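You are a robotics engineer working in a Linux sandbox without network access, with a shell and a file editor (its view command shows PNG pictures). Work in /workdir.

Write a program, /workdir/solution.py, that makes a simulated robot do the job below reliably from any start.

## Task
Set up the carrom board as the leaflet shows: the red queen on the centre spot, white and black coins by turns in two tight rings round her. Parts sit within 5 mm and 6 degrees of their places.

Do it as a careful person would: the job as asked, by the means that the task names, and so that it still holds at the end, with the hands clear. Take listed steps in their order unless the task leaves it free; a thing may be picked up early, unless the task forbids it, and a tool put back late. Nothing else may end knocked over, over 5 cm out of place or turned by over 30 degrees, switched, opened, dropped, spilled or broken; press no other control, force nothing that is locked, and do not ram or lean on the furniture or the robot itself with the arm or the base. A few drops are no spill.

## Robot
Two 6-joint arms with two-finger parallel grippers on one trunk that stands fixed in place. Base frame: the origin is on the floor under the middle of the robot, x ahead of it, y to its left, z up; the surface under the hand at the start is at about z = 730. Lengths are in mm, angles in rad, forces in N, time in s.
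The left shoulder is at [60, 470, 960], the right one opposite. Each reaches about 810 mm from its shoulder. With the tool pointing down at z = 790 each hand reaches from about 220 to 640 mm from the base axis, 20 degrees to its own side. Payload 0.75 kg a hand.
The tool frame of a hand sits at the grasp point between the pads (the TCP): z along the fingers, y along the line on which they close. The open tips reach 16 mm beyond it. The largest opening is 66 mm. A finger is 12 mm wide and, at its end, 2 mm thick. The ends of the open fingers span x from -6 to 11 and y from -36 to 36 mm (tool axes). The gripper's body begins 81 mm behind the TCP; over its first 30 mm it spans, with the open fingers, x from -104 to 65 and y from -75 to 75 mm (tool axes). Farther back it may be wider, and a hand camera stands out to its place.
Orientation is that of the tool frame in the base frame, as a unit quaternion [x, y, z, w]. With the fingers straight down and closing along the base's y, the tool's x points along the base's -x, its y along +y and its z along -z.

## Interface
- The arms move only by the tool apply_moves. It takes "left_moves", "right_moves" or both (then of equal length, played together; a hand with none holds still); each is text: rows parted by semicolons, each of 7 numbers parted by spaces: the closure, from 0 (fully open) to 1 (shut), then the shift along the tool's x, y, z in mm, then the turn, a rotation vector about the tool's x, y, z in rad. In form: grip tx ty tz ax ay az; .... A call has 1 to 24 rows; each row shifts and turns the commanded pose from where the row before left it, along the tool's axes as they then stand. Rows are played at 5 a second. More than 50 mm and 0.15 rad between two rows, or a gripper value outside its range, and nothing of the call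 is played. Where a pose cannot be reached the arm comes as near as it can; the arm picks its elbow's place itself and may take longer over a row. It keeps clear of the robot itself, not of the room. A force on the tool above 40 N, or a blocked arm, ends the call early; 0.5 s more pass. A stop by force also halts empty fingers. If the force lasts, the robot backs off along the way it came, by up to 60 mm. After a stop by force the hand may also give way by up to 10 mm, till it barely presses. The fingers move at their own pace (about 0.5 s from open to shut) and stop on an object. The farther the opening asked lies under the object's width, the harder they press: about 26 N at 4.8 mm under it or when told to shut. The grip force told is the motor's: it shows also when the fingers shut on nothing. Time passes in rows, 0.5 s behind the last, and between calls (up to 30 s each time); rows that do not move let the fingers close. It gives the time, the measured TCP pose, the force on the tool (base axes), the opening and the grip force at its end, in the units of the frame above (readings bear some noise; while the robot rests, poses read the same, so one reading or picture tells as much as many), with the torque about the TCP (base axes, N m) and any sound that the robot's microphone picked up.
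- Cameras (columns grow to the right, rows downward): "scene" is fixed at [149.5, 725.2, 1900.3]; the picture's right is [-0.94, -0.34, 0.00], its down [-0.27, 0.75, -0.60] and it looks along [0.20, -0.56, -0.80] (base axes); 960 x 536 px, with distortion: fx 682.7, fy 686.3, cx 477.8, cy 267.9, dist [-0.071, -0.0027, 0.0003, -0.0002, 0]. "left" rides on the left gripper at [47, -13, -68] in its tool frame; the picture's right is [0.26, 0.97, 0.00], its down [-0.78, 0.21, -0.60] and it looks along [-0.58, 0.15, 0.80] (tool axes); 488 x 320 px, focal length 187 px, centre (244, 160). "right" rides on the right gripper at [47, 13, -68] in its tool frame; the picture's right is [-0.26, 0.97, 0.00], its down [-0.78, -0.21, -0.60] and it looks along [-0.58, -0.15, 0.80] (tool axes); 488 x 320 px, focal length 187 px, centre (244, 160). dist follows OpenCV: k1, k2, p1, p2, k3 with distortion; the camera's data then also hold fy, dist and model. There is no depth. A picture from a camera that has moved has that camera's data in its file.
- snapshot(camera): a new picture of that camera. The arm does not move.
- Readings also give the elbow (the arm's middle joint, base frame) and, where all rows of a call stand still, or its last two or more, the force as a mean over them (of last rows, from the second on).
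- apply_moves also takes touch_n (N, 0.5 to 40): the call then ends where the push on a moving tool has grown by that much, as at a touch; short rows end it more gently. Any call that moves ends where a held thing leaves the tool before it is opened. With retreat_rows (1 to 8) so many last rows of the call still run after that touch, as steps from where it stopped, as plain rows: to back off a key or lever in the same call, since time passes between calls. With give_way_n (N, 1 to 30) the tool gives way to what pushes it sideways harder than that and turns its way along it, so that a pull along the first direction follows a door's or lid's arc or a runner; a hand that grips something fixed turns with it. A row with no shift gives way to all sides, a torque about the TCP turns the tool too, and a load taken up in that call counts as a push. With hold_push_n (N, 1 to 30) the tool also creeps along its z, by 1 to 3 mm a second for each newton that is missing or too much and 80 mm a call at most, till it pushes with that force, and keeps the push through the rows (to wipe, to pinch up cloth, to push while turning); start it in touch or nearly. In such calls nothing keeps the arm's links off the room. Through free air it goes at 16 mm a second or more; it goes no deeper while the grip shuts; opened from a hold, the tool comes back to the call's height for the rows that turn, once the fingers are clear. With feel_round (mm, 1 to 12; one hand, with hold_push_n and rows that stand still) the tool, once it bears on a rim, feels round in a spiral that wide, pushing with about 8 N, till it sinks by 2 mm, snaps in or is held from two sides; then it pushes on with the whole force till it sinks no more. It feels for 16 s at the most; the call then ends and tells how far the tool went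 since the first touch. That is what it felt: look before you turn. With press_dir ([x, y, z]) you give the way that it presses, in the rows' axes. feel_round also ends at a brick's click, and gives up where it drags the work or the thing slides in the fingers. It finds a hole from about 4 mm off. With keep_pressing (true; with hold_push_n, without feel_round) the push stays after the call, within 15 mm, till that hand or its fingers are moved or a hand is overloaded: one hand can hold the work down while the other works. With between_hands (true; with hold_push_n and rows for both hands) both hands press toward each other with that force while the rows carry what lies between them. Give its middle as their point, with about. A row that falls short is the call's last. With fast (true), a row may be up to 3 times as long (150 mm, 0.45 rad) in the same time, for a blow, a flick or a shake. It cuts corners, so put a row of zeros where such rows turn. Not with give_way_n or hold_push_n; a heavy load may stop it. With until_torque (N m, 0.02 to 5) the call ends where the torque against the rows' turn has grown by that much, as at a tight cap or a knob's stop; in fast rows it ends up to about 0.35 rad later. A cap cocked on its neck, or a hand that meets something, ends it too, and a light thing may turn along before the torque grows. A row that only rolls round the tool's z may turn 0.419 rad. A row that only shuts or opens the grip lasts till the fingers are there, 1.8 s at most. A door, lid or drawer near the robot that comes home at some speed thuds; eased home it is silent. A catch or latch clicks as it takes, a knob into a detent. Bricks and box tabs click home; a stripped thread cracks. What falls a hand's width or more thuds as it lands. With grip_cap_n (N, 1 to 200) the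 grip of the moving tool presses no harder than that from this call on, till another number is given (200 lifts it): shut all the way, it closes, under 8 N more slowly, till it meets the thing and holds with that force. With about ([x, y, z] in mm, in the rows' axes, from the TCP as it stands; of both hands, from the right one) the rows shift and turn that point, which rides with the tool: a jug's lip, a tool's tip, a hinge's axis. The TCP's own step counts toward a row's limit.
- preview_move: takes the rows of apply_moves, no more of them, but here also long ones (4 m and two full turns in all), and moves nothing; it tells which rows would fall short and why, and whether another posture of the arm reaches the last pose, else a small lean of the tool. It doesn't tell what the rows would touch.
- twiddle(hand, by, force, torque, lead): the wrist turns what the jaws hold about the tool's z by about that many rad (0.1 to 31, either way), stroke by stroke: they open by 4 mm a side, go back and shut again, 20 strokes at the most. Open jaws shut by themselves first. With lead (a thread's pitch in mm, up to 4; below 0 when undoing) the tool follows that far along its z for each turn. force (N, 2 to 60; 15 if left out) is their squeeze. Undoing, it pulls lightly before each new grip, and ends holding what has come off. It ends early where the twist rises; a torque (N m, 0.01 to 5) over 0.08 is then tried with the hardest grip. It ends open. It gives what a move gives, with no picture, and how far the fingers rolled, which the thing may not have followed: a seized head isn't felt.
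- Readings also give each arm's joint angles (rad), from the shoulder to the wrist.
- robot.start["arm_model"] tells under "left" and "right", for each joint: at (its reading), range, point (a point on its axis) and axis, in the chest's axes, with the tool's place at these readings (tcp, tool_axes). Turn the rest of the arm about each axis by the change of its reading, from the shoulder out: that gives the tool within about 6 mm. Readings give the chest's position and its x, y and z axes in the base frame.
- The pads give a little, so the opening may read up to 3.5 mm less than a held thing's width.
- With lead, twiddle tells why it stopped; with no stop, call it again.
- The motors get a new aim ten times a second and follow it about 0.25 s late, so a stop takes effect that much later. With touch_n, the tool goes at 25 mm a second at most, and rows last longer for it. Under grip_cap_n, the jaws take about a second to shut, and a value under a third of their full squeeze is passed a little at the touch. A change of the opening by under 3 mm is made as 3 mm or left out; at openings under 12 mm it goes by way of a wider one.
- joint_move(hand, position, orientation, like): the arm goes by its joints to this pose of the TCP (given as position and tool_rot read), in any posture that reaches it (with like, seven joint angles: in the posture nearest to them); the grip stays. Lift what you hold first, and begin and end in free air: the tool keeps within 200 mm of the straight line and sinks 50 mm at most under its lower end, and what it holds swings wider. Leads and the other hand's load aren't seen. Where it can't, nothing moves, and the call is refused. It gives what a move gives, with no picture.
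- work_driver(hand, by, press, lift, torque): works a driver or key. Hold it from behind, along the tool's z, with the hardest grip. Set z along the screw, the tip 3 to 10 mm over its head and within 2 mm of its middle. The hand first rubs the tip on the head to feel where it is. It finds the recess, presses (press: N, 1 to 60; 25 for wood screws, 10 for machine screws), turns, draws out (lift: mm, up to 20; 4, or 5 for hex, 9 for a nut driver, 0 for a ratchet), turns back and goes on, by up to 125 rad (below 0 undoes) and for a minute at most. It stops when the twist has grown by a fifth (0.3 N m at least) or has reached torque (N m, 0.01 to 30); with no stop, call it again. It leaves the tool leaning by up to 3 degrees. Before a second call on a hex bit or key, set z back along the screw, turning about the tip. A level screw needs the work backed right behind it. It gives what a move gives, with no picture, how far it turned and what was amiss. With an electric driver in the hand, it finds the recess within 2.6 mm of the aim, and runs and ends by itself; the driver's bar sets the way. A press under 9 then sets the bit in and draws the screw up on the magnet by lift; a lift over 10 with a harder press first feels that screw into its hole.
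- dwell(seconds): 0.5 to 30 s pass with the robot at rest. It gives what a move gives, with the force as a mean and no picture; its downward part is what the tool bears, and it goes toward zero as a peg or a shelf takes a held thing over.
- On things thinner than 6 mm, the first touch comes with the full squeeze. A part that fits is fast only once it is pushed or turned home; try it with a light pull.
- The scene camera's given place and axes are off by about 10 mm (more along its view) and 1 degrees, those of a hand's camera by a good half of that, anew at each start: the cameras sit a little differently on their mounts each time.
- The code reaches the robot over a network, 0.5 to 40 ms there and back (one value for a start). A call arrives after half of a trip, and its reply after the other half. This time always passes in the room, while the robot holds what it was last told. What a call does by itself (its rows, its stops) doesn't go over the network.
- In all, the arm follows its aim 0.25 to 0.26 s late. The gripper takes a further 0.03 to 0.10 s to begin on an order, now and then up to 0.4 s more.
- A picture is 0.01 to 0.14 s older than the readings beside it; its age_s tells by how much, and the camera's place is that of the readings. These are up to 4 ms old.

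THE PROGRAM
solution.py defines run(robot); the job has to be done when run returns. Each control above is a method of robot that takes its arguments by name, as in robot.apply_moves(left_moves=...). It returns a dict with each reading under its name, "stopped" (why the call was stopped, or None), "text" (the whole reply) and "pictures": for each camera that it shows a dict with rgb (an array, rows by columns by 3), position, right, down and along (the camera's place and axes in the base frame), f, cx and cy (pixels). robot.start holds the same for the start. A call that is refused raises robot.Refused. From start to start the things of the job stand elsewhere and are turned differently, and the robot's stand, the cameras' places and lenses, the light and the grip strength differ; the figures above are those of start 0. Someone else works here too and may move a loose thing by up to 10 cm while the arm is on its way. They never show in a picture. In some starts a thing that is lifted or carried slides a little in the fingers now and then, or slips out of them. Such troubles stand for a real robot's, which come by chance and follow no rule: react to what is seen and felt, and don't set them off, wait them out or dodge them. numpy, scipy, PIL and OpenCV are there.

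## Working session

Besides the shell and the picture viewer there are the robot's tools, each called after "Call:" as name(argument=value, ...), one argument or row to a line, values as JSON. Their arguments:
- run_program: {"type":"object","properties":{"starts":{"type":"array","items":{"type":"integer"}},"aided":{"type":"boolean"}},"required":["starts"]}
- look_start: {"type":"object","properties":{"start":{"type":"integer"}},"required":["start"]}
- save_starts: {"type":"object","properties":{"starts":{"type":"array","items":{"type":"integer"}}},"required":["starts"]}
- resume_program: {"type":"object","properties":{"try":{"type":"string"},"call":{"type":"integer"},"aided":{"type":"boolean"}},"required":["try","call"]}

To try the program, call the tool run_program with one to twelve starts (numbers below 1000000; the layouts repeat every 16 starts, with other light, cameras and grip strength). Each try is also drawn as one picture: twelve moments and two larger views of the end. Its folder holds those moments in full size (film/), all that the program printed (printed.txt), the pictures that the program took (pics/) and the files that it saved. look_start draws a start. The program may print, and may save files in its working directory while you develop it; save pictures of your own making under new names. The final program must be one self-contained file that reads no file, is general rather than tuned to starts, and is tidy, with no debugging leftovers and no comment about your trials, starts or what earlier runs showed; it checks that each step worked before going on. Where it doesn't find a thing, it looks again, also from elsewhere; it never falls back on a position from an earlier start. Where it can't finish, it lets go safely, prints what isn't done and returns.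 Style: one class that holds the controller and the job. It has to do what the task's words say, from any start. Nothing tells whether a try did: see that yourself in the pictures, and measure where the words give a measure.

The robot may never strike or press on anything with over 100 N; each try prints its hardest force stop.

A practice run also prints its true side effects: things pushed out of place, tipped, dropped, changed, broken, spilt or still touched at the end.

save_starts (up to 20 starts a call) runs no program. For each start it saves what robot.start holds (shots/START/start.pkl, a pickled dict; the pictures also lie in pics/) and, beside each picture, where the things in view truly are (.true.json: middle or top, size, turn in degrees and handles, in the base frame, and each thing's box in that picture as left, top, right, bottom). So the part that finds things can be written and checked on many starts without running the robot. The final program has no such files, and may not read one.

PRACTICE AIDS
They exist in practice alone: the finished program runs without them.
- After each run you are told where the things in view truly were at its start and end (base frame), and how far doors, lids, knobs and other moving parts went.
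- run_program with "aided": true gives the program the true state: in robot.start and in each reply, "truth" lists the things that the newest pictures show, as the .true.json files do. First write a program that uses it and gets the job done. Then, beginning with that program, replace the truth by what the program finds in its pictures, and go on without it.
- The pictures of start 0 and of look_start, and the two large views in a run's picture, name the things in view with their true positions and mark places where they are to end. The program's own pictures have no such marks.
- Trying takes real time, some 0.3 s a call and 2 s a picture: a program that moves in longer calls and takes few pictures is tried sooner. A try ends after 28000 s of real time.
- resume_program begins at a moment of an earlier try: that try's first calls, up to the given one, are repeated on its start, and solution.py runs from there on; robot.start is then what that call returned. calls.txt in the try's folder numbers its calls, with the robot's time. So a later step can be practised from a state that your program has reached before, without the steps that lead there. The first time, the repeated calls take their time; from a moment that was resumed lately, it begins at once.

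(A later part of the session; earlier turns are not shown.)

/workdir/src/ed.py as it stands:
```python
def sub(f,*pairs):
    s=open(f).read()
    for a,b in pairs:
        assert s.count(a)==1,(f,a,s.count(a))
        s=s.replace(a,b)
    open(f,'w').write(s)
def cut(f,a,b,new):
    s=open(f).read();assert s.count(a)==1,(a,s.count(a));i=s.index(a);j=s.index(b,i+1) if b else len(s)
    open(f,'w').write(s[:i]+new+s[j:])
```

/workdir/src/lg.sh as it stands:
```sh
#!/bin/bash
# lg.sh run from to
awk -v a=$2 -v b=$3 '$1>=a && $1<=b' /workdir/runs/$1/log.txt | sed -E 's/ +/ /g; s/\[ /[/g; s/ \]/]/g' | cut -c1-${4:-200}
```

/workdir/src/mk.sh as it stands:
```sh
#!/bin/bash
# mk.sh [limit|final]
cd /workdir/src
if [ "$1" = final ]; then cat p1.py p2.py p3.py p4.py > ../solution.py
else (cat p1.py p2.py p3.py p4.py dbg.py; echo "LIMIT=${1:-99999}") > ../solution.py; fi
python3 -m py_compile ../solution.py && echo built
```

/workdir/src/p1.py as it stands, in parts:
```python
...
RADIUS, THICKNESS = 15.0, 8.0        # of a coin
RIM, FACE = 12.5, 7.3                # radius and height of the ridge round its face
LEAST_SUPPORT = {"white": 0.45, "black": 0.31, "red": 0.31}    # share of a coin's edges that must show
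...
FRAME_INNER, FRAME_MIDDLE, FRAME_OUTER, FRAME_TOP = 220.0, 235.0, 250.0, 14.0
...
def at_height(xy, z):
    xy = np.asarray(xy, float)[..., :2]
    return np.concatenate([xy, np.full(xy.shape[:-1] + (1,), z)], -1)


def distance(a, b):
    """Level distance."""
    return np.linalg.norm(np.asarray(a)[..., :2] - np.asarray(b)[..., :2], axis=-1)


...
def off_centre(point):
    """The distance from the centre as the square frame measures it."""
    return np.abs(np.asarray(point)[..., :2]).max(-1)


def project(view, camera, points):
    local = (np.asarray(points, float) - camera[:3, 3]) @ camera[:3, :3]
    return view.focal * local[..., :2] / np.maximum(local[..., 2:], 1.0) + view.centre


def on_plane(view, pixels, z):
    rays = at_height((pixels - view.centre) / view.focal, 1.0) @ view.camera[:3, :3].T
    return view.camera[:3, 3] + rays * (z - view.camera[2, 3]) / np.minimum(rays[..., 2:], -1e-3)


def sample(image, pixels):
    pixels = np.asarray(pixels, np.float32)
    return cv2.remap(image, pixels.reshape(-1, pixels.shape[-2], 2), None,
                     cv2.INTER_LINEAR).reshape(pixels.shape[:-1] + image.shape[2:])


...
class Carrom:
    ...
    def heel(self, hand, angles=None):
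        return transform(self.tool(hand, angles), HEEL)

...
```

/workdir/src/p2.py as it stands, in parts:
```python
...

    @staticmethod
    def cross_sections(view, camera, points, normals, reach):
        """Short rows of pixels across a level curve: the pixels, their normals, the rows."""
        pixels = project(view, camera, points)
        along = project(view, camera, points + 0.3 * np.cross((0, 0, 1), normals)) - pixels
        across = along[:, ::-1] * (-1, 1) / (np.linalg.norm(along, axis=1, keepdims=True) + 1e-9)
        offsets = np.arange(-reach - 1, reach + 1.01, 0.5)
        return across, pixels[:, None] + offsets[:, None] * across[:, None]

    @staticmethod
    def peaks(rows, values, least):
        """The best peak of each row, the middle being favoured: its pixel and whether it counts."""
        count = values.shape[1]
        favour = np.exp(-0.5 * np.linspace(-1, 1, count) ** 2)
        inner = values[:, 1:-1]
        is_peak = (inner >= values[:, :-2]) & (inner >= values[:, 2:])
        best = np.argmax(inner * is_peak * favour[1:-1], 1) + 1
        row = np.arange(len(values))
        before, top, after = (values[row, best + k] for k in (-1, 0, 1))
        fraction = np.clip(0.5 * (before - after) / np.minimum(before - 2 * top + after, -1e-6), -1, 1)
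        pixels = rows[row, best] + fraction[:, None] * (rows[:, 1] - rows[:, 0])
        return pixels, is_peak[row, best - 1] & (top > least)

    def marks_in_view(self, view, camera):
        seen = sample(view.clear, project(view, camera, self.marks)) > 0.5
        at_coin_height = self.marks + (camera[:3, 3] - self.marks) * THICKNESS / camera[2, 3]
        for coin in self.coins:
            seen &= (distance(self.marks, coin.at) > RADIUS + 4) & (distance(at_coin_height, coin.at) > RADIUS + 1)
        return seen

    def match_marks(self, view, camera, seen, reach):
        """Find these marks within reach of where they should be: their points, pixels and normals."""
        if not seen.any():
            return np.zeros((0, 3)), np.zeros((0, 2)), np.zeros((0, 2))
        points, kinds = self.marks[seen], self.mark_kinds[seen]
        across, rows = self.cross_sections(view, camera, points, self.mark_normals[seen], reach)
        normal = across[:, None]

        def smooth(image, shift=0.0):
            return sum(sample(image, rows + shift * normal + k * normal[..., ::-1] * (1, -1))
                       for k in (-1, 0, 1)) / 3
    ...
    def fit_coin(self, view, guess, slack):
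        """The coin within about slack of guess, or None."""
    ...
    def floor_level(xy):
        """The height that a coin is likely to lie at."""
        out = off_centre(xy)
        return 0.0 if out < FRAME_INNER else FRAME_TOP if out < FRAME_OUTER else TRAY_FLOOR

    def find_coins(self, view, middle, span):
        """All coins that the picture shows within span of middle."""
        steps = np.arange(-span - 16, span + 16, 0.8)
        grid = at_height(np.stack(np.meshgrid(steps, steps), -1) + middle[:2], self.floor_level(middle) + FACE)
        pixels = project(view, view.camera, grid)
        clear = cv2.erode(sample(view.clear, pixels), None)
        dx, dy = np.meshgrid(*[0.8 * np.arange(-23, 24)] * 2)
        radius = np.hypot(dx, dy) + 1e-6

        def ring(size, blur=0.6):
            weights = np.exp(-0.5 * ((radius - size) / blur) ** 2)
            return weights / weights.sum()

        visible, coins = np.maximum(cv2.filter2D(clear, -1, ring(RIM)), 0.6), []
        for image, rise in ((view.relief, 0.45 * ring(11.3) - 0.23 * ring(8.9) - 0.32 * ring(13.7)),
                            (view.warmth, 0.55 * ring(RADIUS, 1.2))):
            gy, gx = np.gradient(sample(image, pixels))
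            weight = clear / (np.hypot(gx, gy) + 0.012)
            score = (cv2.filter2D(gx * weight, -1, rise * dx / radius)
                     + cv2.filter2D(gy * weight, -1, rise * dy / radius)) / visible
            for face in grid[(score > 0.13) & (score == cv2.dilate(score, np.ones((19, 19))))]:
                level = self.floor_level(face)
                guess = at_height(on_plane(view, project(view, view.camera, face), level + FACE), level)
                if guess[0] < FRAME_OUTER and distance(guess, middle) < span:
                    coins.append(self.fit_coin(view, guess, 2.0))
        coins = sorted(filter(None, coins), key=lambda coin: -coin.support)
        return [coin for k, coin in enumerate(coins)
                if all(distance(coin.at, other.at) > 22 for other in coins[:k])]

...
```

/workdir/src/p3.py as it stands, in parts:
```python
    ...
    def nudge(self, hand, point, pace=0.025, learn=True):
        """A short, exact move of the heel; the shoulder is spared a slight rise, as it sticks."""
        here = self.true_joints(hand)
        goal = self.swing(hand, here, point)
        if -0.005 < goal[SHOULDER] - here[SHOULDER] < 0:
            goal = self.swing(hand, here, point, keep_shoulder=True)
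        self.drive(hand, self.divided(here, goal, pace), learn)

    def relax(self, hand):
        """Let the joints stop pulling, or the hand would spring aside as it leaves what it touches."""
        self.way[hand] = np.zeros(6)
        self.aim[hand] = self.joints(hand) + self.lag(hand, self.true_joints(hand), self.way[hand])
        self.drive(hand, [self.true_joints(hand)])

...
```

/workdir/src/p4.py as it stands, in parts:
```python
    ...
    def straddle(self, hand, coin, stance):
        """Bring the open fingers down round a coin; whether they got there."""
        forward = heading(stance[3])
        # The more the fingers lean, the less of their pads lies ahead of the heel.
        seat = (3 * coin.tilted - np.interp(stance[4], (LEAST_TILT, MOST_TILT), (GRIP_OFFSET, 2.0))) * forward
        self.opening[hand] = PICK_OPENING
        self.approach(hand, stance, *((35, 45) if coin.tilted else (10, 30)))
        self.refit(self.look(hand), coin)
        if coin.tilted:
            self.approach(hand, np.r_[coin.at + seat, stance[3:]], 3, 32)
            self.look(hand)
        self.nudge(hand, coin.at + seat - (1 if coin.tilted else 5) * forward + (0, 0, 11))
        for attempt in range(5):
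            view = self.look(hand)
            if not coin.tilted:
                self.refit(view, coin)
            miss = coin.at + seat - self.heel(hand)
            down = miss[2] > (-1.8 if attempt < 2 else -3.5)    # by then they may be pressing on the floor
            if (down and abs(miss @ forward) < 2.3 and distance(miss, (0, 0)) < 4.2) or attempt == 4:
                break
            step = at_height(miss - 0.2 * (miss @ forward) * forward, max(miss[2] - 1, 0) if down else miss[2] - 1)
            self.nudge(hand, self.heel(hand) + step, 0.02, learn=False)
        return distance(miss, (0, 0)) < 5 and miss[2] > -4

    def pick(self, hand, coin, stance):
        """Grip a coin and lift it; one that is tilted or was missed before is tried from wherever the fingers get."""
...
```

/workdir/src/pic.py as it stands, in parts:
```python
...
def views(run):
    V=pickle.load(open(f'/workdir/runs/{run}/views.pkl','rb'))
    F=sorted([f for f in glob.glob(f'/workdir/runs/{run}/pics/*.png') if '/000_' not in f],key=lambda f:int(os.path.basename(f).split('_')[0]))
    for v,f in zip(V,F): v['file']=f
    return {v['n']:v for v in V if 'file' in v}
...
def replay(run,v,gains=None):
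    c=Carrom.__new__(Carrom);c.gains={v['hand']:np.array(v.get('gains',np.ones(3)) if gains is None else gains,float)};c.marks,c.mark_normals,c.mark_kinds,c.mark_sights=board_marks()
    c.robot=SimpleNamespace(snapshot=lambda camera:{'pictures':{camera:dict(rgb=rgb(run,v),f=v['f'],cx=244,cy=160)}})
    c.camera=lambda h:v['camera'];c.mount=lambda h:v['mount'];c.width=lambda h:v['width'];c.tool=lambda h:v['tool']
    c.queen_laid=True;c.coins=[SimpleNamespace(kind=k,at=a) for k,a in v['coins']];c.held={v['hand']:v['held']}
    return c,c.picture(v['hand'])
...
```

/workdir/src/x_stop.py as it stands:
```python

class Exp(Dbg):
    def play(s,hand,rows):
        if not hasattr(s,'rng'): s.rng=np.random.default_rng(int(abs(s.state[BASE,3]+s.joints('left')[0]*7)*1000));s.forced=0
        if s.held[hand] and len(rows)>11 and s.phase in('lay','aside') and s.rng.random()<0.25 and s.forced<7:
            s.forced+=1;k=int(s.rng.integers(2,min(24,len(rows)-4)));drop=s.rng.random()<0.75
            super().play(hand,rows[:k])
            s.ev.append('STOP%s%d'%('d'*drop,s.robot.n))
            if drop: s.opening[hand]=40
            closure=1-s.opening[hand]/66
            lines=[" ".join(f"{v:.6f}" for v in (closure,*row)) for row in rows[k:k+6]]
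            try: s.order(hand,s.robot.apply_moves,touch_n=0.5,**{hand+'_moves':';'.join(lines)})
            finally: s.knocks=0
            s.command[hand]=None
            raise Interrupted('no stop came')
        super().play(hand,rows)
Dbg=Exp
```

```bash
cd /workdir/src && cp p2.py old/p2_038.py && cp p4.py old/p4_038.py && python3 - <<'E'
from ed import sub,cut
cut('p2.py',"    def find_coins(self","    @staticmethod\n    def oval_scores",'''    @staticmethod
    def ring_centres(view, middle, span, level):
        """Points within about span of middle that look like the face of a coin lying at this level."""
        steps = np.arange(-span - 16, span + 16, 0.8)
        grid = at_height(np.stack(np.meshgrid(steps, steps), -1) + middle[:2], level + FACE)
        pixels = project(view, view.camera, grid)
        clear = cv2.erode(sample(view.clear, pixels), None)
        dx, dy = np.meshgrid(*[0.8 * np.arange(-23, 24)] * 2)
        radius = np.hypot(dx, dy) + 1e-6

        def ring(size, blur=0.6):
            weights = np.exp(-0.5 * ((radius - size) / blur) ** 2)
            return weights / weights.sum()

        visible, faces = np.maximum(cv2.filter2D(clear, -1, ring(RIM)), 0.6), []
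        for image, rise in ((view.relief, 0.45 * ring(11.3) - 0.23 * ring(8.9) - 0.32 * ring(13.7)),
                            (view.warmth, 0.55 * ring(RADIUS, 1.2))):
            gy, gx = np.gradient(sample(image, pixels))
            weight = clear / (np.hypot(gx, gy) + 0.012)
            score = (cv2.filter2D(gx * weight, -1, rise * dx / radius)
                     + cv2.filter2D(gy * weight, -1, rise * dy / radius)) / visible
            faces += list(grid[(score > 0.13) & (score == cv2.dilate(score, np.ones((19, 19))))])
        return faces

    def find_coins(self, view, middle, span):
        """All coins that the picture shows within span of middle."""
        faces, coins = self.ring_centres(view, middle, span, self.floor_level(middle)), []
        if RADIUS < abs(off_centre(middle) - FRAME_MIDDLE) < span:
            faces += [face for face in self.ring_centres(view, middle, span, FRAME_TOP)
                      if self.floor_level(face) == FRAME_TOP]
        for face in faces:
            level = self.floor_level(face)
            guess = at_height(on_plane(view, project(view, view.camera, face), level + FACE), level)
            if guess[0] < FRAME_OUTER and distance(guess, middle) < span:
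                coins.append(self.fit_coin(view, guess, 2.0))
        coins = sorted(filter(None, coins), key=lambda coin: -coin.support)
        return [coin for k, coin in enumerate(coins)
                if all(distance(coin.at, other.at) > 22 for other in coins[:k])]

''')
sub('p4.py',("""            self.nudge(hand, self.heel(hand) + step, 0.02, learn=False)
        return""","""            self.nudge(hand, self.heel(hand) + step, 0.02, learn=False)
        if attempt > 1:
            self.relax(hand)
        return"""))
E
cat > t54.py <<'E'
from pic import *
import time
for d in sorted(glob.glob('/workdir/runs/038_*'))+sorted(glob.glob('/workdir/runs/036_*')):
    run=os.path.basename(d);V=views(run);old=new=0;odd=[];T=0;k=0
    for n,v in V.items():
        if v['phase'] in('search','recover') and v.get('note') and off_centre(v['note'][0])>100:
            c,view=replay(run,v);t=time.time()
            F=[k for k in c.find_coins(view,*v['note']) if k.at[2]>9 and k.support>LEAST_SUPPORT[k.kind]];T+=time.time()-t;k+=1
            O=[f for f in v['fits'] if f[2][2]>9 and f[3]>LEAST_SUPPORT[f[0]]]
            new+=len(F);old+=len({(round(f[2][0]/25),round(f[2][1]/25)) for f in O})
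            odd+=[(f.kind[0],*f.at[:2].round().astype(int).tolist()) for f in F]
    from collections import Counter
    U=[]
    for o in odd:
        for u in U:
            if u[0]==o[0] and np.hypot(u[1]-o[1],u[2]-o[2])<10: u[3]+=1;break
        else: U.append([*o,1])
    print(run,old,new,'%.2fs'%(T/k),' '.join('%s%d,%d:%d'%tuple(u) for u in U))
E
python3 t54.py
```

```text
038_start213 20 23 0.28s b-194,-237:3 b-55,-245:3 w-192,-238:1 b-129,-228:1 b-233,-89:3 b12,-238:1 w-223,85:1 w-131,230:3 w13,242:4 r71,235:2 w-193,229:1
038_start219 22 24 0.24s b-191,-220:4 b-126,-234:3 b-58,-223:2 b14,-246:1 b-241,-57:1 w-189,246:2 w-128,241:3 w-59,236:3 w13,226:2 r70,243:2 w-228,102:1
038_start239 22 28 0.24s b-190,-244:3 b-126,-231:2 b-57,-235:2 b14,-233:1 b-240,-52:1 w-128,233:3 w-188,234:3 w-57,230:6 w11,240:4 r73,240:2 w-231,84:1
038_start241 27 29 0.27s b-188,-239:4 b-128,-237:5 b72,-234:2 b12,-222:1 b-238,-53:2 w-188,238:2 w-128,229:3 w-59,233:3 w13,235:3 r71,228:1 w-236,101:3
038_start242 21 31 0.24s b-193,-235:4 b-126,-222:4 b-56,-244:4 b13,-240:3 b70,-235:1 w-130,237:3 w-61,231:3 w12,248:3 w-190,231:2 r70,238:1 b-246,-98:3
038_start246 27 34 0.26s b-130,-231:4 b-191,-228:4 b11,-231:1 b71,-245:1 w-127,239:9 w-186,235:6 w-61,224:2 w9,229:4 r73,233:1 b-246,-81:1 w-232,65:1
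036_start211 0 0 0.19s 
036_start212 0 0 0.31s 
036_start213 0 0 0.29s 
036_start219 0 0 0.28s 
036_start224 0 0 0.24s 
036_start226 0 0 0.34s 
036_start230 0 0 0.24s 
036_start232 0 0 0.21s 
```

```bash
cd /workdir/src && ./mk.sh 2200 && cat x_stop.py >> ../solution.py
```

```text
built
```

Call:
run_program(
  starts=[239,241,213,244,247,248,249,250],
)

```text
start 239: the program ran to its end; ended at 953 s after 721 calls; force stops 0; side effects: none; picture: runs/039_start239/film.png
truly, at the start (base frame, mm): carrom board middle [540.0, -89.0, 744.0], turned -91.0 degrees; red queen middle [537.0, 311.0, 740.0], turned -2.0 degrees; white carrom coin middle [334.0, 254.0, 740.0], turned -2.0 degrees; white carrom coin middle [385.0, 256.0, 740.0], turned -2.0 degrees; white carrom coin middle [437.0, 254.0, 740.0], turned -2.0 degrees; white carrom coin middle [485.0, 255.0, 740.0], turned -2.0 degrees; white carrom coin middle [538.0, 250.0, 740.0], turned -2.0 degrees; white carrom coin middle [337.0, 315.0, 740.0], turned -2.0 degrees; white carrom coin middle [389.0, 314.0, 740.0], turned -2.0 degrees; white carrom coin middle [437.0, 311.0, 740.0], turned -2.0 degrees; white carrom coin middle [488.0, 313.0, 740.0], turned -2.0 degrees; black carrom coin middle [339.0, -485.0, 740.0], turned -1.0 degrees; black carrom coin middle [393.0, -484.0, 740.0], turned -1.0 degrees; black carrom coin middle [443.0, -484.0, 740.0], turned -1.0 degrees; black carrom coin middle [491.0, -482.0, 740.0], turned -1.0 degrees; black carrom coin middle [541.0, -484.0, 740.0], turned -1.0 degrees
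truly, at the end (base frame, mm): carrom board middle [542.0, -87.0, 744.0], turned -91.0 degrees; red queen middle [542.0, -87.0, 748.0], turned -43.0 degrees; white carrom coin middle [510.0, -140.0, 748.0], turned -8.0 degrees; white carrom coin middle [481.0, -86.0, 748.0], turned -23.0 degrees; white carrom coin middle [573.0, -88.0, 748.0], turned -32.0 degrees; white carrom coin middle [513.0, -32.0, 748.0], turned -41.0 degrees; white carrom coin middle [574.0, -34.0, 748.0], turned -45.0 degrees; white carrom coin middle [571.0, -142.0, 748.0], turned -10.0 degrees; white carrom coin middle [526.0, -113.0, 748.0], turned -26.0 degrees; white carrom coin middle [528.0, -58.0, 748.0], turned -36.0 degrees; white carrom coin middle [603.0, -88.0, 748.0], turned -40.0 degrees; black carrom coin middle [494.0, -112.0, 748.0], turned 6.0 degrees; black carrom coin middle [497.0, -58.0, 748.0], turned 4.0 degrees; black carrom coin middle [557.0, -61.0, 748.0], turned 6.0 degrees; black carrom coin middle [544.0, -33.0, 748.0], turned 17.0 degrees; black carrom coin middle [589.0, -62.0, 748.0], turned 21.0 degrees
Beginning anew: a black coin is no longer where it was seen.
Beginning anew: the left arm: stopped in row 1 (left hand): the force on the tool changed by as much as was asked; the commanded pose now lies on the row's line, as far along as the tool got.
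Beginning anew: a black coin is no longer where it was seen.
Beginning anew: the right arm: stopped in row 3 (right hand): the force on the tool changed by as much as was asked; the commanded pose now lies on the row's line, as far along as the tool got.
The board is set up; no coin is more than 2.0 mm off.
calls 721 real 652 err w0.6 b0.9 b0.9 b0.7 w0.4 w1.3 w0.7 w2.0 r0.2 b0.6 b1.5 b0.5 b1.2 w0.6 w0.4 w0.7 b0.6 b0.7 w0.5 | search52 search54 recover150 STOPd310 recover311 recover457 STOPd554 recover555 8

start 241: the program ran to its end; ended at 992 s after 774 calls; force stops 0; side effects: none; picture: runs/039_start241/film.png
truly, at the start (base frame, mm): carrom board middle [538.0, -97.0, 744.0], turned -90.0 degrees; red queen middle [538.0, 304.0, 740.0], turned -8.0 degrees; white carrom coin middle [330.0, 268.0, 740.0], turned -8.0 degrees; white carrom coin middle [381.0, 265.0, 740.0], turned -8.0 degrees; white carrom coin middle [433.0, 257.0, 740.0], turned -8.0 degrees; white carrom coin middle [480.0, 253.0, 740.0], turned -8.0 degrees; white carrom coin middle [533.0, 243.0, 740.0], turned -8.0 degrees; white carrom coin middle [339.0, 329.0, 740.0], turned -8.0 degrees; white carrom coin middle [391.0, 322.0, 740.0], turned -8.0 degrees; white carrom coin middle [438.0, 314.0, 740.0], turned -8.0 degrees; white carrom coin middle [489.0, 310.0, 740.0], turned -8.0 degrees; black carrom coin middle [326.0, -494.0, 740.0], turned -5.0 degrees; black carrom coin middle [380.0, -496.0, 740.0], turned -5.0 degrees; black carrom coin middle [430.0, -499.0, 740.0], turned -5.0 degrees; black carrom coin middle [479.0, -501.0, 740.0], turned -5.0 degrees; black carrom coin middle [334.0, -436.0, 740.0], turned -5.0 degrees
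truly, at the end (base frame, mm): carrom board middle [539.0, -96.0, 744.0], turned -90.0 degrees; red queen middle [539.0, -96.0, 748.0], turned -47.0 degrees; white carrom coin middle [508.0, -148.0, 748.0], turned -15.0 degrees; white carrom coin middle [523.0, -123.0, 748.0], turned -22.0 degrees; white carrom coin middle [571.0, -97.0, 748.0], turned -36.0 degrees; white carrom coin middle [600.0, -95.0, 748.0], turned -48.0 degrees; white carrom coin middle [570.0, -149.0, 748.0], turned 26.0 degrees; white carrom coin middle [524.0, -70.0, 748.0], turned -24.0 degrees; white carrom coin middle [477.0, -96.0, 748.0], turned -40.0 degrees; black carrom coin middle [538.0, -149.0, 748.0], turned -10.0 degrees; black carrom coin middle [555.0, -70.0, 748.0], turned 5.0 degrees; black carrom coin middle [508.0, -96.0, 748.0], turned 9.0 degrees; black carrom coin middle [585.0, -123.0, 748.0], turned 22.0 degrees; black carrom coin middle [585.0, -69.0, 748.0], turned 21.0 degrees; black carrom coin middle [493.0, -122.0, 748.0], turned -12.0 degrees; black carrom coin middle [553.0, -122.0, 748.0], turned -6.0 degrees
Beginning anew: the right arm: stopped in row 1 (right hand): the force on the tool changed by as much as was asked; the commanded pose now lies on the row's line, as far along as the tool got.
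Beginning anew: the left arm: stopped in row 1 (left hand): the force on the tool changed by as much as was asked; the commanded pose now lies on the row's line, as far along as the tool got.
Beginning anew: the left arm: stopped in row 1 (left hand): the force on the tool changed by as much as was asked; the commanded pose now lies on the row's line, as far along as the tool got.
Beginning anew: the left arm: stopped in row 1 (left hand): the force on the tool changed by as much as was asked; the commanded pose now lies on the row's line, as far along as the tool got.
Beginning anew: the right arm: stopped in row 1 (right hand): the force on the tool changed by as much as was asked; the commanded pose now lies on the row's line, as far along as the tool got.
Beginning anew: the left arm: stopped in row 1 (left hand): the force on the tool changed by as much as was asked; the commanded pose now lies on the row's line, as far along as the tool got.
Beginning anew: the right arm: stopped in row 1 (right hand): the force on the tool changed by as much as was asked; the commanded pose now lies on the row's line, as far along as the tool got.
The board is set up; no coin is more than 1.4 mm off.
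calls 774 real 696 err w0.7 b0.4 b0.4 b0.9 w1.4 w1.3 w1.3 w0.3 r0.6 b0.2 b0.3 b0.7 b1.0 w0.4 w0.8 w1.2 b0.9 b0.9 w1.4 | search52 search54 STOPd159 recover160 STOPd243 recover244 STOP287 recover288 STOPd297 recover298 STOPd314 recover315 STOPd573 recover574 16

start 213: the program ran to its end; ended at 1039 s after 827 calls; force stops 0; side effects: none; picture: runs/039_start213/film.png
truly, at the start (base frame, mm): carrom board middle [540.0, -89.0, 744.0], turned -89.0 degrees; red queen middle [559.0, 295.0, 740.0], turned -5.0 degrees; white carrom coin middle [353.0, 250.0, 740.0], turned -5.0 degrees; white carrom coin middle [403.0, 249.0, 740.0], turned -5.0 degrees; white carrom coin middle [456.0, 244.0, 740.0], turned -5.0 degrees; white carrom coin middle [503.0, 242.0, 740.0], turned -5.0 degrees; white carrom coin middle [556.0, 234.0, 740.0], turned -5.0 degrees; white carrom coin middle [359.0, 311.0, 740.0], turned -5.0 degrees; white carrom coin middle [411.0, 306.0, 740.0], turned -5.0 degrees; white carrom coin middle [459.0, 301.0, 740.0], turned -5.0 degrees; white carrom coin middle [510.0, 300.0, 740.0], turned -5.0 degrees; black carrom coin middle [324.0, -482.0, 740.0], turned -2.0 degrees; black carrom coin middle [379.0, -481.0, 740.0], turned -2.0 degrees; black carrom coin middle [429.0, -482.0, 740.0], turned -2.0 degrees; black carrom coin middle [477.0, -481.0, 740.0], turned -2.0 degrees; black carrom coin middle [526.0, -485.0, 740.0], turned -2.0 degrees
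truly, at the end (base frame, mm): carrom board middle [541.0, -88.0, 744.0], turned -89.0 degrees; red queen middle [542.0, -88.0, 748.0], turned -42.0 degrees; white carrom coin middle [574.0, -140.0, 748.0], turned -11.0 degrees; white carrom coin middle [527.0, -116.0, 748.0], turned -24.0 degrees; white carrom coin middle [511.0, -142.0, 748.0], turned -20.0 degrees; white carrom coin middle [604.0, -88.0, 748.0], turned -41.0 degrees; white carrom coin middle [572.0, -32.0, 748.0], turned -60.0 degrees; white carrom coin middle [480.0, -89.0, 748.0], turned -15.0 degrees; white carrom coin middle [573.0, -88.0, 748.0], turned -24.0 degrees; white carrom coin middle [511.0, -34.0, 748.0], turned -45.0 degrees; white carrom coin middle [527.0, -61.0, 748.0], turned -13.0 degrees; black carrom coin middle [543.0, -141.0, 748.0], turned -4.0 degrees; black carrom coin middle [588.0, -114.0, 748.0], turned 7.0 degrees; black carrom coin middle [496.0, -115.0, 748.0], turned 12.0 degrees; black carrom coin middle [557.0, -114.0, 748.0], turned 11.0 degrees; black carrom coin middle [588.0, -60.0, 748.0], turned 25.0 degrees
Beginning anew: the right arm: stopped in row 1 (right hand): the force on the tool changed by as much as was asked; the commanded pose now lies on the row's line, as far along as the tool got.
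Beginning anew: the right arm: stopped in row 1 (right hand): the force on the tool changed by as much as was asked; the commanded pose now lies on the row's line, as far along as the tool got.
Beginning anew: the left arm: stopped in row 1 (left hand): the force on the tool changed by as much as was asked; the commanded pose now lies on the row's line, as far along as the tool got.
Beginning anew: the right arm: stopped in row 2 (right hand): the force on the tool changed by as much as was asked; the commanded pose now lies on the row's line, as far along as the tool got.
Beginning anew: the right arm: stopped in row 1 (right hand): the force on the tool changed by as much as was asked; the commanded pose now lies on the row's line, as far along as the tool got.
Beginning anew: the left arm: stopped in row 1 (left hand): the force on the tool changed by as much as was asked; the commanded pose now lies on the row's line, as far along as the tool got.
Beginning anew: the left arm: stopped in row 1 (left hand): the force on the tool changed by as much as was asked; the commanded pose now lies on the row's line, as far along as the tool got.
The board is set up; no coin is more than 2.5 mm off.
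calls 827 real 727 err w2.5 b0.9 b0.5 b0.2 w0.6 w1.2 w0.5 w0.8 r0.2 b0.4 b2.0 b0.9 b0.6 w0.4 w0.6 w1.7 b2.4 b0.4 w1.0 | search52 search56 STOPd90 recover91 drag148 STOPd163 recover164 STOPd231 recover232 search240 STOP273 recover274 STOPd322 recover323 18

start 244: the program ran to its end; ended at 941 s after 728 calls; force stops 0; side effects: none; picture: runs/039_start244/film.png
truly, at the start (base frame, mm): carrom board middle [538.0, -97.0, 744.0], turned -90.0 degrees; red queen middle [530.0, 299.0, 740.0], turned -5.0 degrees; white carrom coin middle [324.0, 254.0, 740.0], turned -5.0 degrees; white carrom coin middle [374.0, 254.0, 740.0], turned -5.0 degrees; white carrom coin middle [427.0, 248.0, 740.0], turned -5.0 degrees; white carrom coin middle [474.0, 246.0, 740.0], turned -5.0 degrees; white carrom coin middle [527.0, 238.0, 740.0], turned -5.0 degrees; white carrom coin middle [330.0, 315.0, 740.0], turned -5.0 degrees; white carrom coin middle [382.0, 311.0, 740.0], turned -5.0 degrees; white carrom coin middle [430.0, 305.0, 740.0], turned -5.0 degrees; white carrom coin middle [481.0, 303.0, 740.0], turned -5.0 degrees; black carrom coin middle [341.0, -538.0, 740.0], turned 9.0 degrees; black carrom coin middle [395.0, -528.0, 740.0], turned 9.0 degrees; black carrom coin middle [444.0, -520.0, 740.0], turned 9.0 degrees; black carrom coin middle [491.0, -510.0, 740.0], turned 9.0 degrees; black carrom coin middle [540.0, -504.0, 740.0], turned 9.0 degrees
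truly, at the end (base frame, mm): carrom board middle [539.0, -96.0, 744.0], turned -90.0 degrees; red queen middle [539.0, -96.0, 748.0], turned -43.0 degrees; white carrom coin middle [570.0, -149.0, 748.0], turned -7.0 degrees; white carrom coin middle [523.0, -122.0, 748.0], turned -20.0 degrees; white carrom coin middle [509.0, -42.0, 748.0], turned -24.0 degrees; white carrom coin middle [600.0, -97.0, 748.0], turned -44.0 degrees; white carrom coin middle [570.0, -43.0, 748.0], turned -40.0 degrees; white carrom coin middle [479.0, -96.0, 748.0], turned -20.0 degrees; white carrom coin middle [525.0, -69.0, 748.0], turned -35.0 degrees; white carrom coin middle [569.0, -96.0, 748.0], turned -44.0 degrees; white carrom coin middle [508.0, -150.0, 748.0], turned -38.0 degrees; black carrom coin middle [509.0, -95.0, 748.0], turned 12.0 degrees; black carrom coin middle [585.0, -123.0, 748.0], turned 23.0 degrees; black carrom coin middle [539.0, -149.0, 748.0], turned 29.0 degrees; black carrom coin middle [494.0, -122.0, 748.0], turned 36.0 degrees; black carrom coin middle [585.0, -70.0, 748.0], turned 32.0 degrees
Beginning anew: the left arm: stopped in row 1 (left hand): the force on the tool changed by as much as was asked; the commanded pose now lies on the row's line, as far along as the tool got.
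Beginning anew: the right arm: stopped in row 1 (right hand): the force on the tool changed by as much as was asked; the commanded pose now lies on the row's line, as far along as the tool got.
The board is set up; no coin is more than 1.8 mm off.
calls 728 real 642 err w0.5 b0.9 b0.6 b1.2 w0.6 w1.3 w0.5 w1.7 r0.3 b0.3 b1.2 b1.8 b0.8 w1.0 w1.2 w0.3 b1.3 b0.6 w0.0 | search52 search54 STOPd301 recover302 STOPd560 recover561 6

start 247: the program ran to its end; ended at 956 s after 760 calls; force stops 0; side effects: none; picture: runs/039_start247/film.png
truly, at the start (base frame, mm): carrom board middle [538.0, -97.0, 744.0], turned -90.0 degrees; red queen middle [544.0, 307.0, 740.0], turned 2.0 degrees; white carrom coin middle [346.0, 236.0, 740.0], turned 2.0 degrees; white carrom coin middle [396.0, 242.0, 740.0], turned 2.0 degrees; white carrom coin middle [449.0, 243.0, 740.0], turned 2.0 degrees; white carrom coin middle [496.0, 247.0, 740.0], turned 2.0 degrees; white carrom coin middle [550.0, 246.0, 740.0], turned 2.0 degrees; white carrom coin middle [344.0, 297.0, 740.0], turned 2.0 degrees; white carrom coin middle [396.0, 299.0, 740.0], turned 2.0 degrees; white carrom coin middle [444.0, 300.0, 740.0], turned 2.0 degrees; white carrom coin middle [496.0, 305.0, 740.0], turned 2.0 degrees; black carrom coin middle [351.0, -490.0, 740.0], turned -1.0 degrees; black carrom coin middle [405.0, -488.0, 740.0], turned -1.0 degrees; black carrom coin middle [455.0, -489.0, 740.0], turned -1.0 degrees; black carrom coin middle [504.0, -487.0, 740.0], turned -1.0 degrees; black carrom coin middle [553.0, -490.0, 740.0], turned -1.0 degrees
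truly, at the end (base frame, mm): carrom board middle [538.0, -97.0, 744.0], turned -90.0 degrees; red queen middle [538.0, -97.0, 748.0], turned -38.0 degrees; white carrom coin middle [507.0, -149.0, 748.0], turned -5.0 degrees; white carrom coin middle [477.0, -98.0, 748.0], turned 22.0 degrees; white carrom coin middle [569.0, -97.0, 748.0], turned -30.0 degrees; white carrom coin middle [600.0, -97.0, 748.0], turned -39.0 degrees; white carrom coin middle [569.0, -44.0, 748.0], turned -23.0 degrees; white carrom coin middle [569.0, -150.0, 748.0], turned -9.0 degrees; white carrom coin middle [524.0, -123.0, 748.0], turned -20.0 degrees; white carrom coin middle [523.0, -71.0, 748.0], turned -46.0 degrees; white carrom coin middle [508.0, -44.0, 748.0], turned -41.0 degrees; black carrom coin middle [492.0, -123.0, 748.0], turned 7.0 degrees; black carrom coin middle [507.0, -96.0, 748.0], turned 10.0 degrees; black carrom coin middle [584.0, -123.0, 748.0], turned 17.0 degrees; black carrom coin middle [553.0, -70.0, 748.0], turned 21.0 degrees; black carrom coin middle [585.0, -69.0, 748.0], turned 35.0 degrees
Beginning anew: the left arm: stopped in row 1 (left hand): the force on the tool changed by as much as was asked; the commanded pose now lies on the row's line, as far along as the tool got.
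Beginning anew: the right arm: stopped in row 1 (right hand): the force on the tool changed by as much as was asked; the commanded pose now lies on the row's line, as far along as the tool got.
Beginning anew: the left arm: stopped in row 1 (left hand): the force on the tool changed by as much as was asked; the commanded pose now lies on the row's line, as far along as the tool got.
Beginning anew: the right arm: stopped in row 1 (right hand): the force on the tool changed by as much as was asked; the commanded pose now lies on the row's line, as far along as the tool got.
Beginning anew: the right arm: stopped in row 1 (right hand): the force on the tool changed by as much as was asked; the commanded pose now lies on the row's line, as far along as the tool got.
The board is set up; no coin is more than 1.9 mm off.
calls 760 real 648 err w0.1 b1.3 b0.8 b1.0 w0.5 w0.2 w0.2 w0.3 r0.4 b0.7 b0.3 b1.2 b0.6 w1.2 w0.8 w0.8 b0.8 b1.6 w1.9 | search52 search54 STOPd72 recover73 STOPd262 recover263 STOPd302 recover303 STOPd374 recover375 STOP669 recover670 12

start 248: the program ran to its end; ended at 1036 s after 823 calls; force stops 0; side effects: none; picture: runs/039_start248/film.png
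truly, at the start (base frame, mm): carrom board middle [588.0, -147.0, 744.0], turned -90.0 degrees; red queen middle [594.0, 253.0, 740.0], turned -6.0 degrees; white carrom coin middle [388.0, 210.0, 740.0], turned -6.0 degrees; white carrom coin middle [438.0, 209.0, 740.0], turned -6.0 degrees; white carrom coin middle [491.0, 203.0, 740.0], turned -6.0 degrees; white carrom coin middle [538.0, 201.0, 740.0], turned -6.0 degrees; white carrom coin middle [591.0, 192.0, 740.0], turned -6.0 degrees; white carrom coin middle [395.0, 271.0, 740.0], turned -6.0 degrees; white carrom coin middle [446.0, 266.0, 740.0], turned -6.0 degrees; white carrom coin middle [494.0, 260.0, 740.0], turned -6.0 degrees; white carrom coin middle [546.0, 258.0, 740.0], turned -6.0 degrees; black carrom coin middle [373.0, -541.0, 740.0], turned 2.0 degrees; black carrom coin middle [428.0, -537.0, 740.0], turned 2.0 degrees; black carrom coin middle [478.0, -535.0, 740.0], turned 2.0 degrees; black carrom coin middle [526.0, -531.0, 740.0], turned 2.0 degrees; black carrom coin middle [575.0, -531.0, 740.0], turned 2.0 degrees
truly, at the end (base frame, mm): carrom board middle [589.0, -146.0, 744.0], turned -90.0 degrees; red queen middle [589.0, -146.0, 748.0], turned -39.0 degrees; white carrom coin middle [559.0, -198.0, 748.0], turned -13.0 degrees; white carrom coin middle [576.0, -173.0, 748.0], turned -34.0 degrees; white carrom coin middle [574.0, -118.0, 748.0], turned -29.0 degrees; white carrom coin middle [559.0, -92.0, 748.0], turned -40.0 degrees; white carrom coin middle [620.0, -92.0, 748.0], turned -42.0 degrees; white carrom coin middle [529.0, -146.0, 748.0], turned -12.0 degrees; white carrom coin middle [621.0, -200.0, 748.0], turned -22.0 degrees; white carrom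 coin middle [622.0, -146.0, 748.0], turned -37.0 degrees; white carrom coin middle [652.0, -147.0, 748.0], turned 2.0 degrees; black carrom coin middle [544.0, -172.0, 748.0], turned 18.0 degrees; black carrom coin middle [559.0, -146.0, 748.0], turned 23.0 degrees; black carrom coin middle [635.0, -173.0, 748.0], turned 30.0 degrees; black carrom coin middle [590.0, -92.0, 748.0], turned 7.0 degrees; black carrom coin middle [635.0, -118.0, 748.0], turned 37.0 degrees
Beginning anew: the right arm: stopped in row 1 (right hand): the force on the tool changed by as much as was asked; the commanded pose now lies on the row's line, as far along as the tool got.
Beginning anew: a black coin is no longer where it was seen.
Beginning anew: the right arm: stopped in row 1 (right hand): the force on the tool changed by as much as was asked; the commanded pose now lies on the row's line, as far along as the tool got.
Beginning anew: the left arm: stopped in row 1 (left hand): the force on the tool changed by as much as was asked; the commanded pose now lies on the row's line, as far along as the tool got.
Beginning anew: a white coin is no longer where it was seen.
Beginning anew: the right arm: stopped in row 1 (right hand): the force on the tool changed by as much as was asked; the commanded pose now lies on the row's line, as far along as the tool got.
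Beginning anew: the right arm: stopped in row 1 (right hand): the force on the tool changed by as much as was asked; the commanded pose now lies on the row's line, as far along as the tool got.
Beginning anew: the right arm: stopped in row 1 (right hand): the force on the tool changed by as much as was asked; the commanded pose now lies on the row's line, as far along as the tool got.
Beginning anew: the right arm: stopped in row 2 (right hand): the force on the tool changed by as much as was asked; the commanded pose now lies on the row's line, as far along as the tool got.
Beginning anew: a red coin is no longer where it was seen.
The board is set up; no coin is more than 1.9 mm off.
calls 823 real 725 err w1.0 b1.0 b0.9 b0.5 w1.5 w1.0 w1.6 w1.2 r0.4 b0.8 b1.2 b0.2 b1.7 w1.9 w0.8 w1.2 b1.2 b0.6 w1.2 | search52 search54 STOPd84 recover85 recover118 STOPd157 recover158 STOPd227 recover228 recover258 STOP276 recover277 STOPd328 recover329 19

start 249: the program ran to its end; ended at 2082 s after 1477 calls; force stops 0; side effects: none; picture: runs/039_start249/film.png
truly, at the start (base frame, mm): carrom board middle [638.0, -97.0, 744.0], turned -90.0 degrees; red queen middle [664.0, 314.0, 740.0], turned -12.0 degrees; white carrom coin middle [455.0, 295.0, 740.0], turned -12.0 degrees; white carrom coin middle [505.0, 288.0, 740.0], turned -12.0 degrees; white carrom coin middle [556.0, 276.0, 740.0], turned -12.0 degrees; white carrom coin middle [603.0, 268.0, 740.0], turned -12.0 degrees; white carrom coin middle [654.0, 253.0, 740.0], turned -12.0 degrees; white carrom coin middle [469.0, 355.0, 740.0], turned -12.0 degrees; white carrom coin middle [519.0, 344.0, 740.0], turned -12.0 degrees; white carrom coin middle [566.0, 332.0, 740.0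], turned -12.0 degrees; white carrom coin middle [617.0, 324.0, 740.0], turned -12.0 degrees; black carrom coin middle [452.0, -516.0, 740.0], turned 8.0 degrees; black carrom coin middle [506.0, -506.0, 740.0], turned 8.0 degrees; black carrom coin middle [555.0, -498.0, 740.0], turned 8.0 degrees; black carrom coin middle [603.0, -489.0, 740.0], turned 8.0 degrees; black carrom coin middle [652.0, -484.0, 740.0], turned 8.0 degrees
truly, at the end (base frame, mm): carrom board middle [640.0, -96.0, 744.0], turned -90.0 degrees; red queen middle [641.0, -96.0, 748.0], turned -73.0 degrees; white carrom coin middle [673.0, -149.0, 748.0], turned -55.0 degrees; white carrom coin middle [626.0, -123.0, 748.0], turned -60.0 degrees; white carrom coin middle [671.0, -97.0, 748.0], turned 5.0 degrees; white carrom coin middle [670.0, -42.0, 748.0], turned -85.0 degrees; white carrom coin middle [609.0, -150.0, 748.0], turned -90.0 degrees; white carrom coin middle [577.0, -97.0, 748.0], turned -67.0 degrees; white carrom coin middle [626.0, -70.0, 748.0], turned -57.0 degrees; white carrom coin middle [609.0, -43.0, 748.0], turned -67.0 degrees; white carrom coin middle [701.0, -96.0, 748.0], turned -95.0 degrees; black carrom coin middle [610.0, -95.0, 748.0], turned 34.0 degrees; black carrom coin middle [688.0, -124.0, 748.0], turned 23.0 degrees; black carrom coin middle [640.0, -150.0, 748.0], turned 43.0 degrees; black carrom coin middle [688.0, -68.0, 748.0], turned 15.0 degrees; black carrom coin middle [596.0, -122.0, 748.0], turned 47.0 degrees
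ot.
Beginning anew: the left arm: stopped in row 1 (left hand): the force on the tool changed by as much as was asked; the commanded pose now lies on the row's line, as far along as the tool got.
Beginning anew: the right arm: stopped in row 1 (right hand): the force on the tool changed by as much as was asked; the commanded pose now lies on the row's line, as far along as the tool got.
Beginning anew: the right arm: stopped in row 1 (right hand): the force on the tool changed by as much as was asked; the commanded pose now lies on the row's line, as far along as the tool got.
Beginning anew: a white coin is no longer where it was seen.
Beginning anew: a white coin is no longer where it was seen.
Beginning anew: the fingers missed a white coin.
Beginning anew: the fingers missed a white coin.
Beginning anew: the fingers missed a white coin.
Beginning anew: the fingers missed a white coin.
Beginning anew: the fingers missed a white coin.
Beginning anew: the fingers missed a white coin.
Beginning anew: the fingers missed a white coin.
Beginning anew: the fingers missed a white coin.
Beginning anew: the fingers missed a white coin.
Beginning anew: the fingers missed a white coin.
Beginning anew: the fingers missed a white coin.
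Beginning anew: the fingers missed a white coin.
Beginning anew: the fingers missed a white coin.
Beginning anew: the fingers missed a white coin.
Beginning anew: the fingers missed a white coin.
Beginning anew: the fingers missed a white coin.
Beginning anew: the fingers missed a white coin.
Beginning anew: the fingers missed a white coin.
Beginning anew: the fingers missed a white coin.
Beginning anew: the fingers missed a white coin.
Beginning anew: the fingers missed a white coin.
Beginning anew: the fingers missed a white coin.
Beginning anew: the fingers missed a white coin.
Beginning anew: the fingers missed a white coin.
Beginning anew: the fingers missed a white coin.
Beginning anew: the fingers missed a white coin.
Beginning anew: the fingers missed a white coin.
Beginning anew: the fingers missed a white coin.
Beginning anew: the fingers missed a white coin.
Beginning anew: the left hand hangs lower than it was told.
The board is set up; no coin is more than 2.6 mm off.
calls 1477 real 1250 err w1.3 b2.5 b0.7 b1.8 w0.4 w0.5 w0.9 w1.6 r0.9 b2.6 b1.6 b2.0 b1.1 w1.8 w1.1 w2.0 b2.6 b0.4 w0.2 | search52 search54 STOPd69 recover70 search77 recover92 recover254 STOPd330 recover331 STOPd372 recover373 STOPd449 recover450 STOP768 50

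start 250: the program ran to its end; ended at 1036 s after 817 calls; force stops 0; side effects: none; picture: runs/039_start250/film.png
truly, at the start (base frame, mm): carrom board middle [538.0, -97.0, 744.0], turned -90.0 degrees; red queen middle [544.0, 291.0, 740.0], turned 1.0 degrees; white carrom coin middle [344.0, 226.0, 740.0], turned 1.0 degrees; white carrom coin middle [395.0, 230.0, 740.0], turned 1.0 degrees; white carrom coin middle [447.0, 230.0, 740.0], turned 1.0 degrees; white carrom coin middle [495.0, 233.0, 740.0], turned 1.0 degrees; white carrom coin middle [548.0, 230.0, 740.0], turned 1.0 degrees; white carrom coin middle [344.0, 287.0, 740.0], turned 1.0 degrees; white carrom coin middle [396.0, 288.0, 740.0], turned 1.0 degrees; white carrom coin middle [445.0, 287.0, 740.0], turned 1.0 degrees; white carrom coin middle [496.0, 291.0, 740.0], turned 1.0 degrees; black carrom coin middle [330.0, -533.0, 740.0], turned 7.0 degrees; black carrom coin middle [383.0, -524.0, 740.0], turned 7.0 degrees; black carrom coin middle [433.0, -518.0, 740.0], turned 7.0 degrees; black carrom coin middle [480.0, -510.0, 740.0], turned 7.0 degrees; black carrom coin middle [530.0, -506.0, 740.0], turned 7.0 degrees
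truly, at the end (base frame, mm): carrom board middle [539.0, -96.0, 744.0], turned -90.0 degrees; red queen middle [540.0, -96.0, 748.0], turned -38.0 degrees; white carrom coin middle [570.0, -148.0, 748.0], turned -6.0 degrees; white carrom coin middle [478.0, -95.0, 748.0], turned -10.0 degrees; white carrom coin middle [570.0, -96.0, 748.0], turned -25.0 degrees; white carrom coin middle [508.0, -41.0, 748.0], turned -48.0 degrees; white carrom coin middle [570.0, -43.0, 748.0], turned -44.0 degrees; white carrom coin middle [508.0, -149.0, 748.0], turned -7.0 degrees; white carrom coin middle [525.0, -122.0, 748.0], turned -20.0 degrees; white carrom coin middle [524.0, -69.0, 748.0], turned -39.0 degrees; white carrom coin middle [601.0, -95.0, 748.0], turned -37.0 degrees; black carrom coin middle [508.0, -97.0, 748.0], turned 3.0 degrees; black carrom coin middle [540.0, -148.0, 748.0], turned 23.0 degrees; black carrom coin middle [555.0, -69.0, 748.0], turned 24.0 degrees; black carrom coin middle [494.0, -70.0, 748.0], turned 30.0 degrees; black carrom coin middle [585.0, -69.0, 748.0], turned 33.0 degrees
Beginning anew: the right arm: stopped in row 1 (right hand): the force on the tool changed by as much as was asked; the commanded pose now lies on the row's line, as far along as the tool got.
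Beginning anew: the right arm: stopped in row 1 (right hand): the force on the tool changed by as much as was asked; the commanded pose now lies on the row's line, as far along as the tool got.
Beginning anew: the left arm: stopped in row 1 (left hand): the force on the tool changed by as much as was asked; the commanded pose now lies on the row's line, as far along as the tool got.
Beginning anew: the right arm: stopped in row 2 (right hand): the force on the tool changed by as much as was asked; the commanded pose now lies on the row's line, as far along as the tool got.
Beginning anew: the right arm: stopped in row 1 (right hand): the force on the tool changed by as much as was asked; the commanded pose now lies on the row's line, as far along as the tool got.
Beginning anew: the left arm: stopped in row 2 (left hand): the force on the tool changed by as much as was asked; the commanded pose now lies on the row's line, as far along as the tool got.
Beginning anew: the left arm: stopped in row 1 (left hand): the force on the tool changed by as much as was asked; the commanded pose now lies on the row's line, as far along as the tool got.
Beginning anew: a black coin is no longer where it was seen.
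The board is set up; no coin is more than 1.9 mm off.
calls 817 real 728 err w0.3 b0.5 b1.2 b0.3 w0.8 w1.9 w0.1 w0.6 r0.5 b1.6 b1.6 b0.9 b0.2 w1.4 w1.6 w0.3 b0.3 b1.4 w0.6 | search52 search54 STOPd87 recover88 STOPd150 recover151 STOPd217 recover218 search226 STOP253 recover254 STOPd301 recover302 STOPd343 19
```

```bash
cd /workdir/src && grep -E "PICK|opening l 0.0|SEARCH|STOP" ../runs/039_start249/log.txt | awk '$1>740' | sed -E 's/ +/ /g' | cut -c1-90 | head -30; ./lg.sh 039_start249 850 866 130
```

```text
759 PICK right black [ 14.1 -387.3 -12.2] [ 20.7 18.9] t 986.6 676
769 STOP the right arm: stopped in row 1 (right hand): the force on the tool changed by as
810 PICK right black [ -83.8 -401.9 -12.7] [ 27.9 18.9] t 1040.4 718
836 PICK left white [-184.9 393. -11.6] [-65.1 18.9] t 1071.6 740
844 PICK left white [ 13. 292.2 -8. ] [-66. 24.1] up t 1085.5 748
852 SEARCH white 8 23 [(array([-184.9, 393. , -11.6]), 110.0)]
873 PICK left white [ 12.8 283.2 -8. ] [-34.6 18.9] up t 1130.7 780
882 opening l 0.0 13.6 21.7
888 SEARCH white 8 14 [(array([ 70., 460., 0.]), 110.0)]
918 PICK left white [ 12.8 283.8 -8. ] [-43.7 19.5] up t 1202.7 827
927 opening l 0.0 13.6 21.9
933 PICK left white [ 11.8 283.1 -8. ] [-66.7 25.2] up t 1226.9 842
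943 opening l 0.0 13.6 22.3
950 PICK left white [ 11.6 280.2 -8. ] [-44. 19.5] up t 1255.6 858
963 opening l 0.0 13.6 21.9
970 PICK left white [ 11.2 279.1 -8. ] [-62.4 23.5] up t 1286.6 876
980 opening l 0.0 13.6 22.5
987 PICK left white [ 12.7 271.3 -8. ] [-63. 25.8] up t 1315.4 892
1000 opening l 0.0 13.6 22.1
1007 PICK left white [ 13. 272.8 -8. ] [-62.9 25.2] up t 1346.1 909
1017 opening l 0.0 13.6 21.7
1024 PICK left white [ 8.4 270.8 -8. ] [-67.8 26.4] up t 1374.9 924
1037 opening l 0.0 13.6 22.1
1044 PICK left white [ 6.7 269.4 -8. ] [-68. 25.8] up t 1405.5 943
1061 opening l 0.0 0.0 17.0
1068 PICK left white [ 4.4 264.4 -8. ] [-77.6 33.2] up t 1434.3 960
1078 opening l 0.0 13.6 22.1
1085 PICK left white [ -2.7 269.8 -8. ] [-68.3 22.3] up t 1463.4 976
1102 opening l 0.0 9.4 22.1
1109 PICK left white [ -4.3 266.3 -8. ] [-77.8 28.1] up t 1492.1 994
850 look 1 heel [-27.9 348.5 108.5] [-43. 18.3] corr [-1.9 -0.6 -1.5]
850 seen 
851 drive r 12 goal [-16. -20.4 89.9] err [1.3 0.2 -1.] dq [367 501 -912 -79 291 300] lag [4 -8 -16 -2 2 4]
852 look 1 heel [-14.7 -19.9 89.8] [52.1 24.1] corr [-0. 0.3 1.]
852 seen w-13.6,-26.5,-0(1.0) w-13.8,26.9,-0(1.0) w30.7,54.5,-0(1.0) r0.8,0.1,0(0.9) b-44.9,27.4,-0(0.9) w31.7,-0.2,0(0.9) b48.6,-
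852 STATE w1.2 b2.6 b0.6 b1.8 w0.5 w0.5 w0.9 w1.7 r0.8 b2.7 b1.5 b2.0 b1.2 w1.8 w1.3 w2.0 b2.5 b0.4 - | loose 
852 SEARCH white 8 23 [(array([-184.9, 393. , -11.6]), 110.0)]
853 drive r 12 goal [-70. -260. 90.] err [3. -0.3 -0.3] dq [-362 -499 915 71 -293 -295] lag [-3 -44 2 7 0 -7]
854 drive l 12 goal [-195. 415.8 110.] err [3. -0.4 0.7] dq [-82 -501 852 227 -236 -669] lag [0 -39 2 3 -2 -2]
855 look 0 heel [-192. 415.4 110.7] [-66. 19.1] corr [0. 0. 0.]
855 seen 
856 drive l 4 goal [-195. 415.8 55.] err [1.4 0.7 -0.7] dq [2 116 57 80 -156 -104] lag [8 -10 1 -6 0 17]
857 look 0 heel [-193.6 416.6 54.3] [-66.3 19.2] corr [0. 0. 0.]
857 seen 
858 drive l 4 goal [-189.1 353.3 110.] err [-0.7 0.9 1.3] dq [149 -46 -168 -128 172 247] lag [3 -37 -17 0 5 3]
859 look 0 heel [-189.8 354.1 111.3] [-69.1 18.9] corr [0. 0. 0.]
859 seen 
860 drive l 5 goal [-192.7 470. 110.] err [-0.4 -0.1 2.1] dq [-282 -108 170 50 -19 -173] lag [-1 -31 0 2 0 2]
861 look 0 heel [-193.1 469.9 112.1] [-60.6 19.] corr [0. 0. 0.]
861 seen 
862 drive l 10 goal [-76.4 348.9 110.] err [-0.6 -0.7 -1.] dq [235 392 -632 -177 126 555] lag [3 -9 -18 -9 9 11]
863 look 1 heel [-77.4 347.4 109.5] [-51.1 19.1] corr [-0.5 -0.8 0.5]
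863 seen 
864 drive l 5 goal [-78.8 470. 110.] err [1.1 -0.4 -2.] dq [-235 -111 189 42 -56 -135] lag [-1 -47 1 -3 1 8]
865 look 0 heel [-77.7 469.6 108.] [-43.5 19.] corr [0. 0. 0.]
865 seen 
866 drive l 9 goal [-188.3 223.6 110.] err [-1.2 2.1 0.1] dq [538 28 -57 -21 19 57] lag [3 -6 -18 0 7 1]
```

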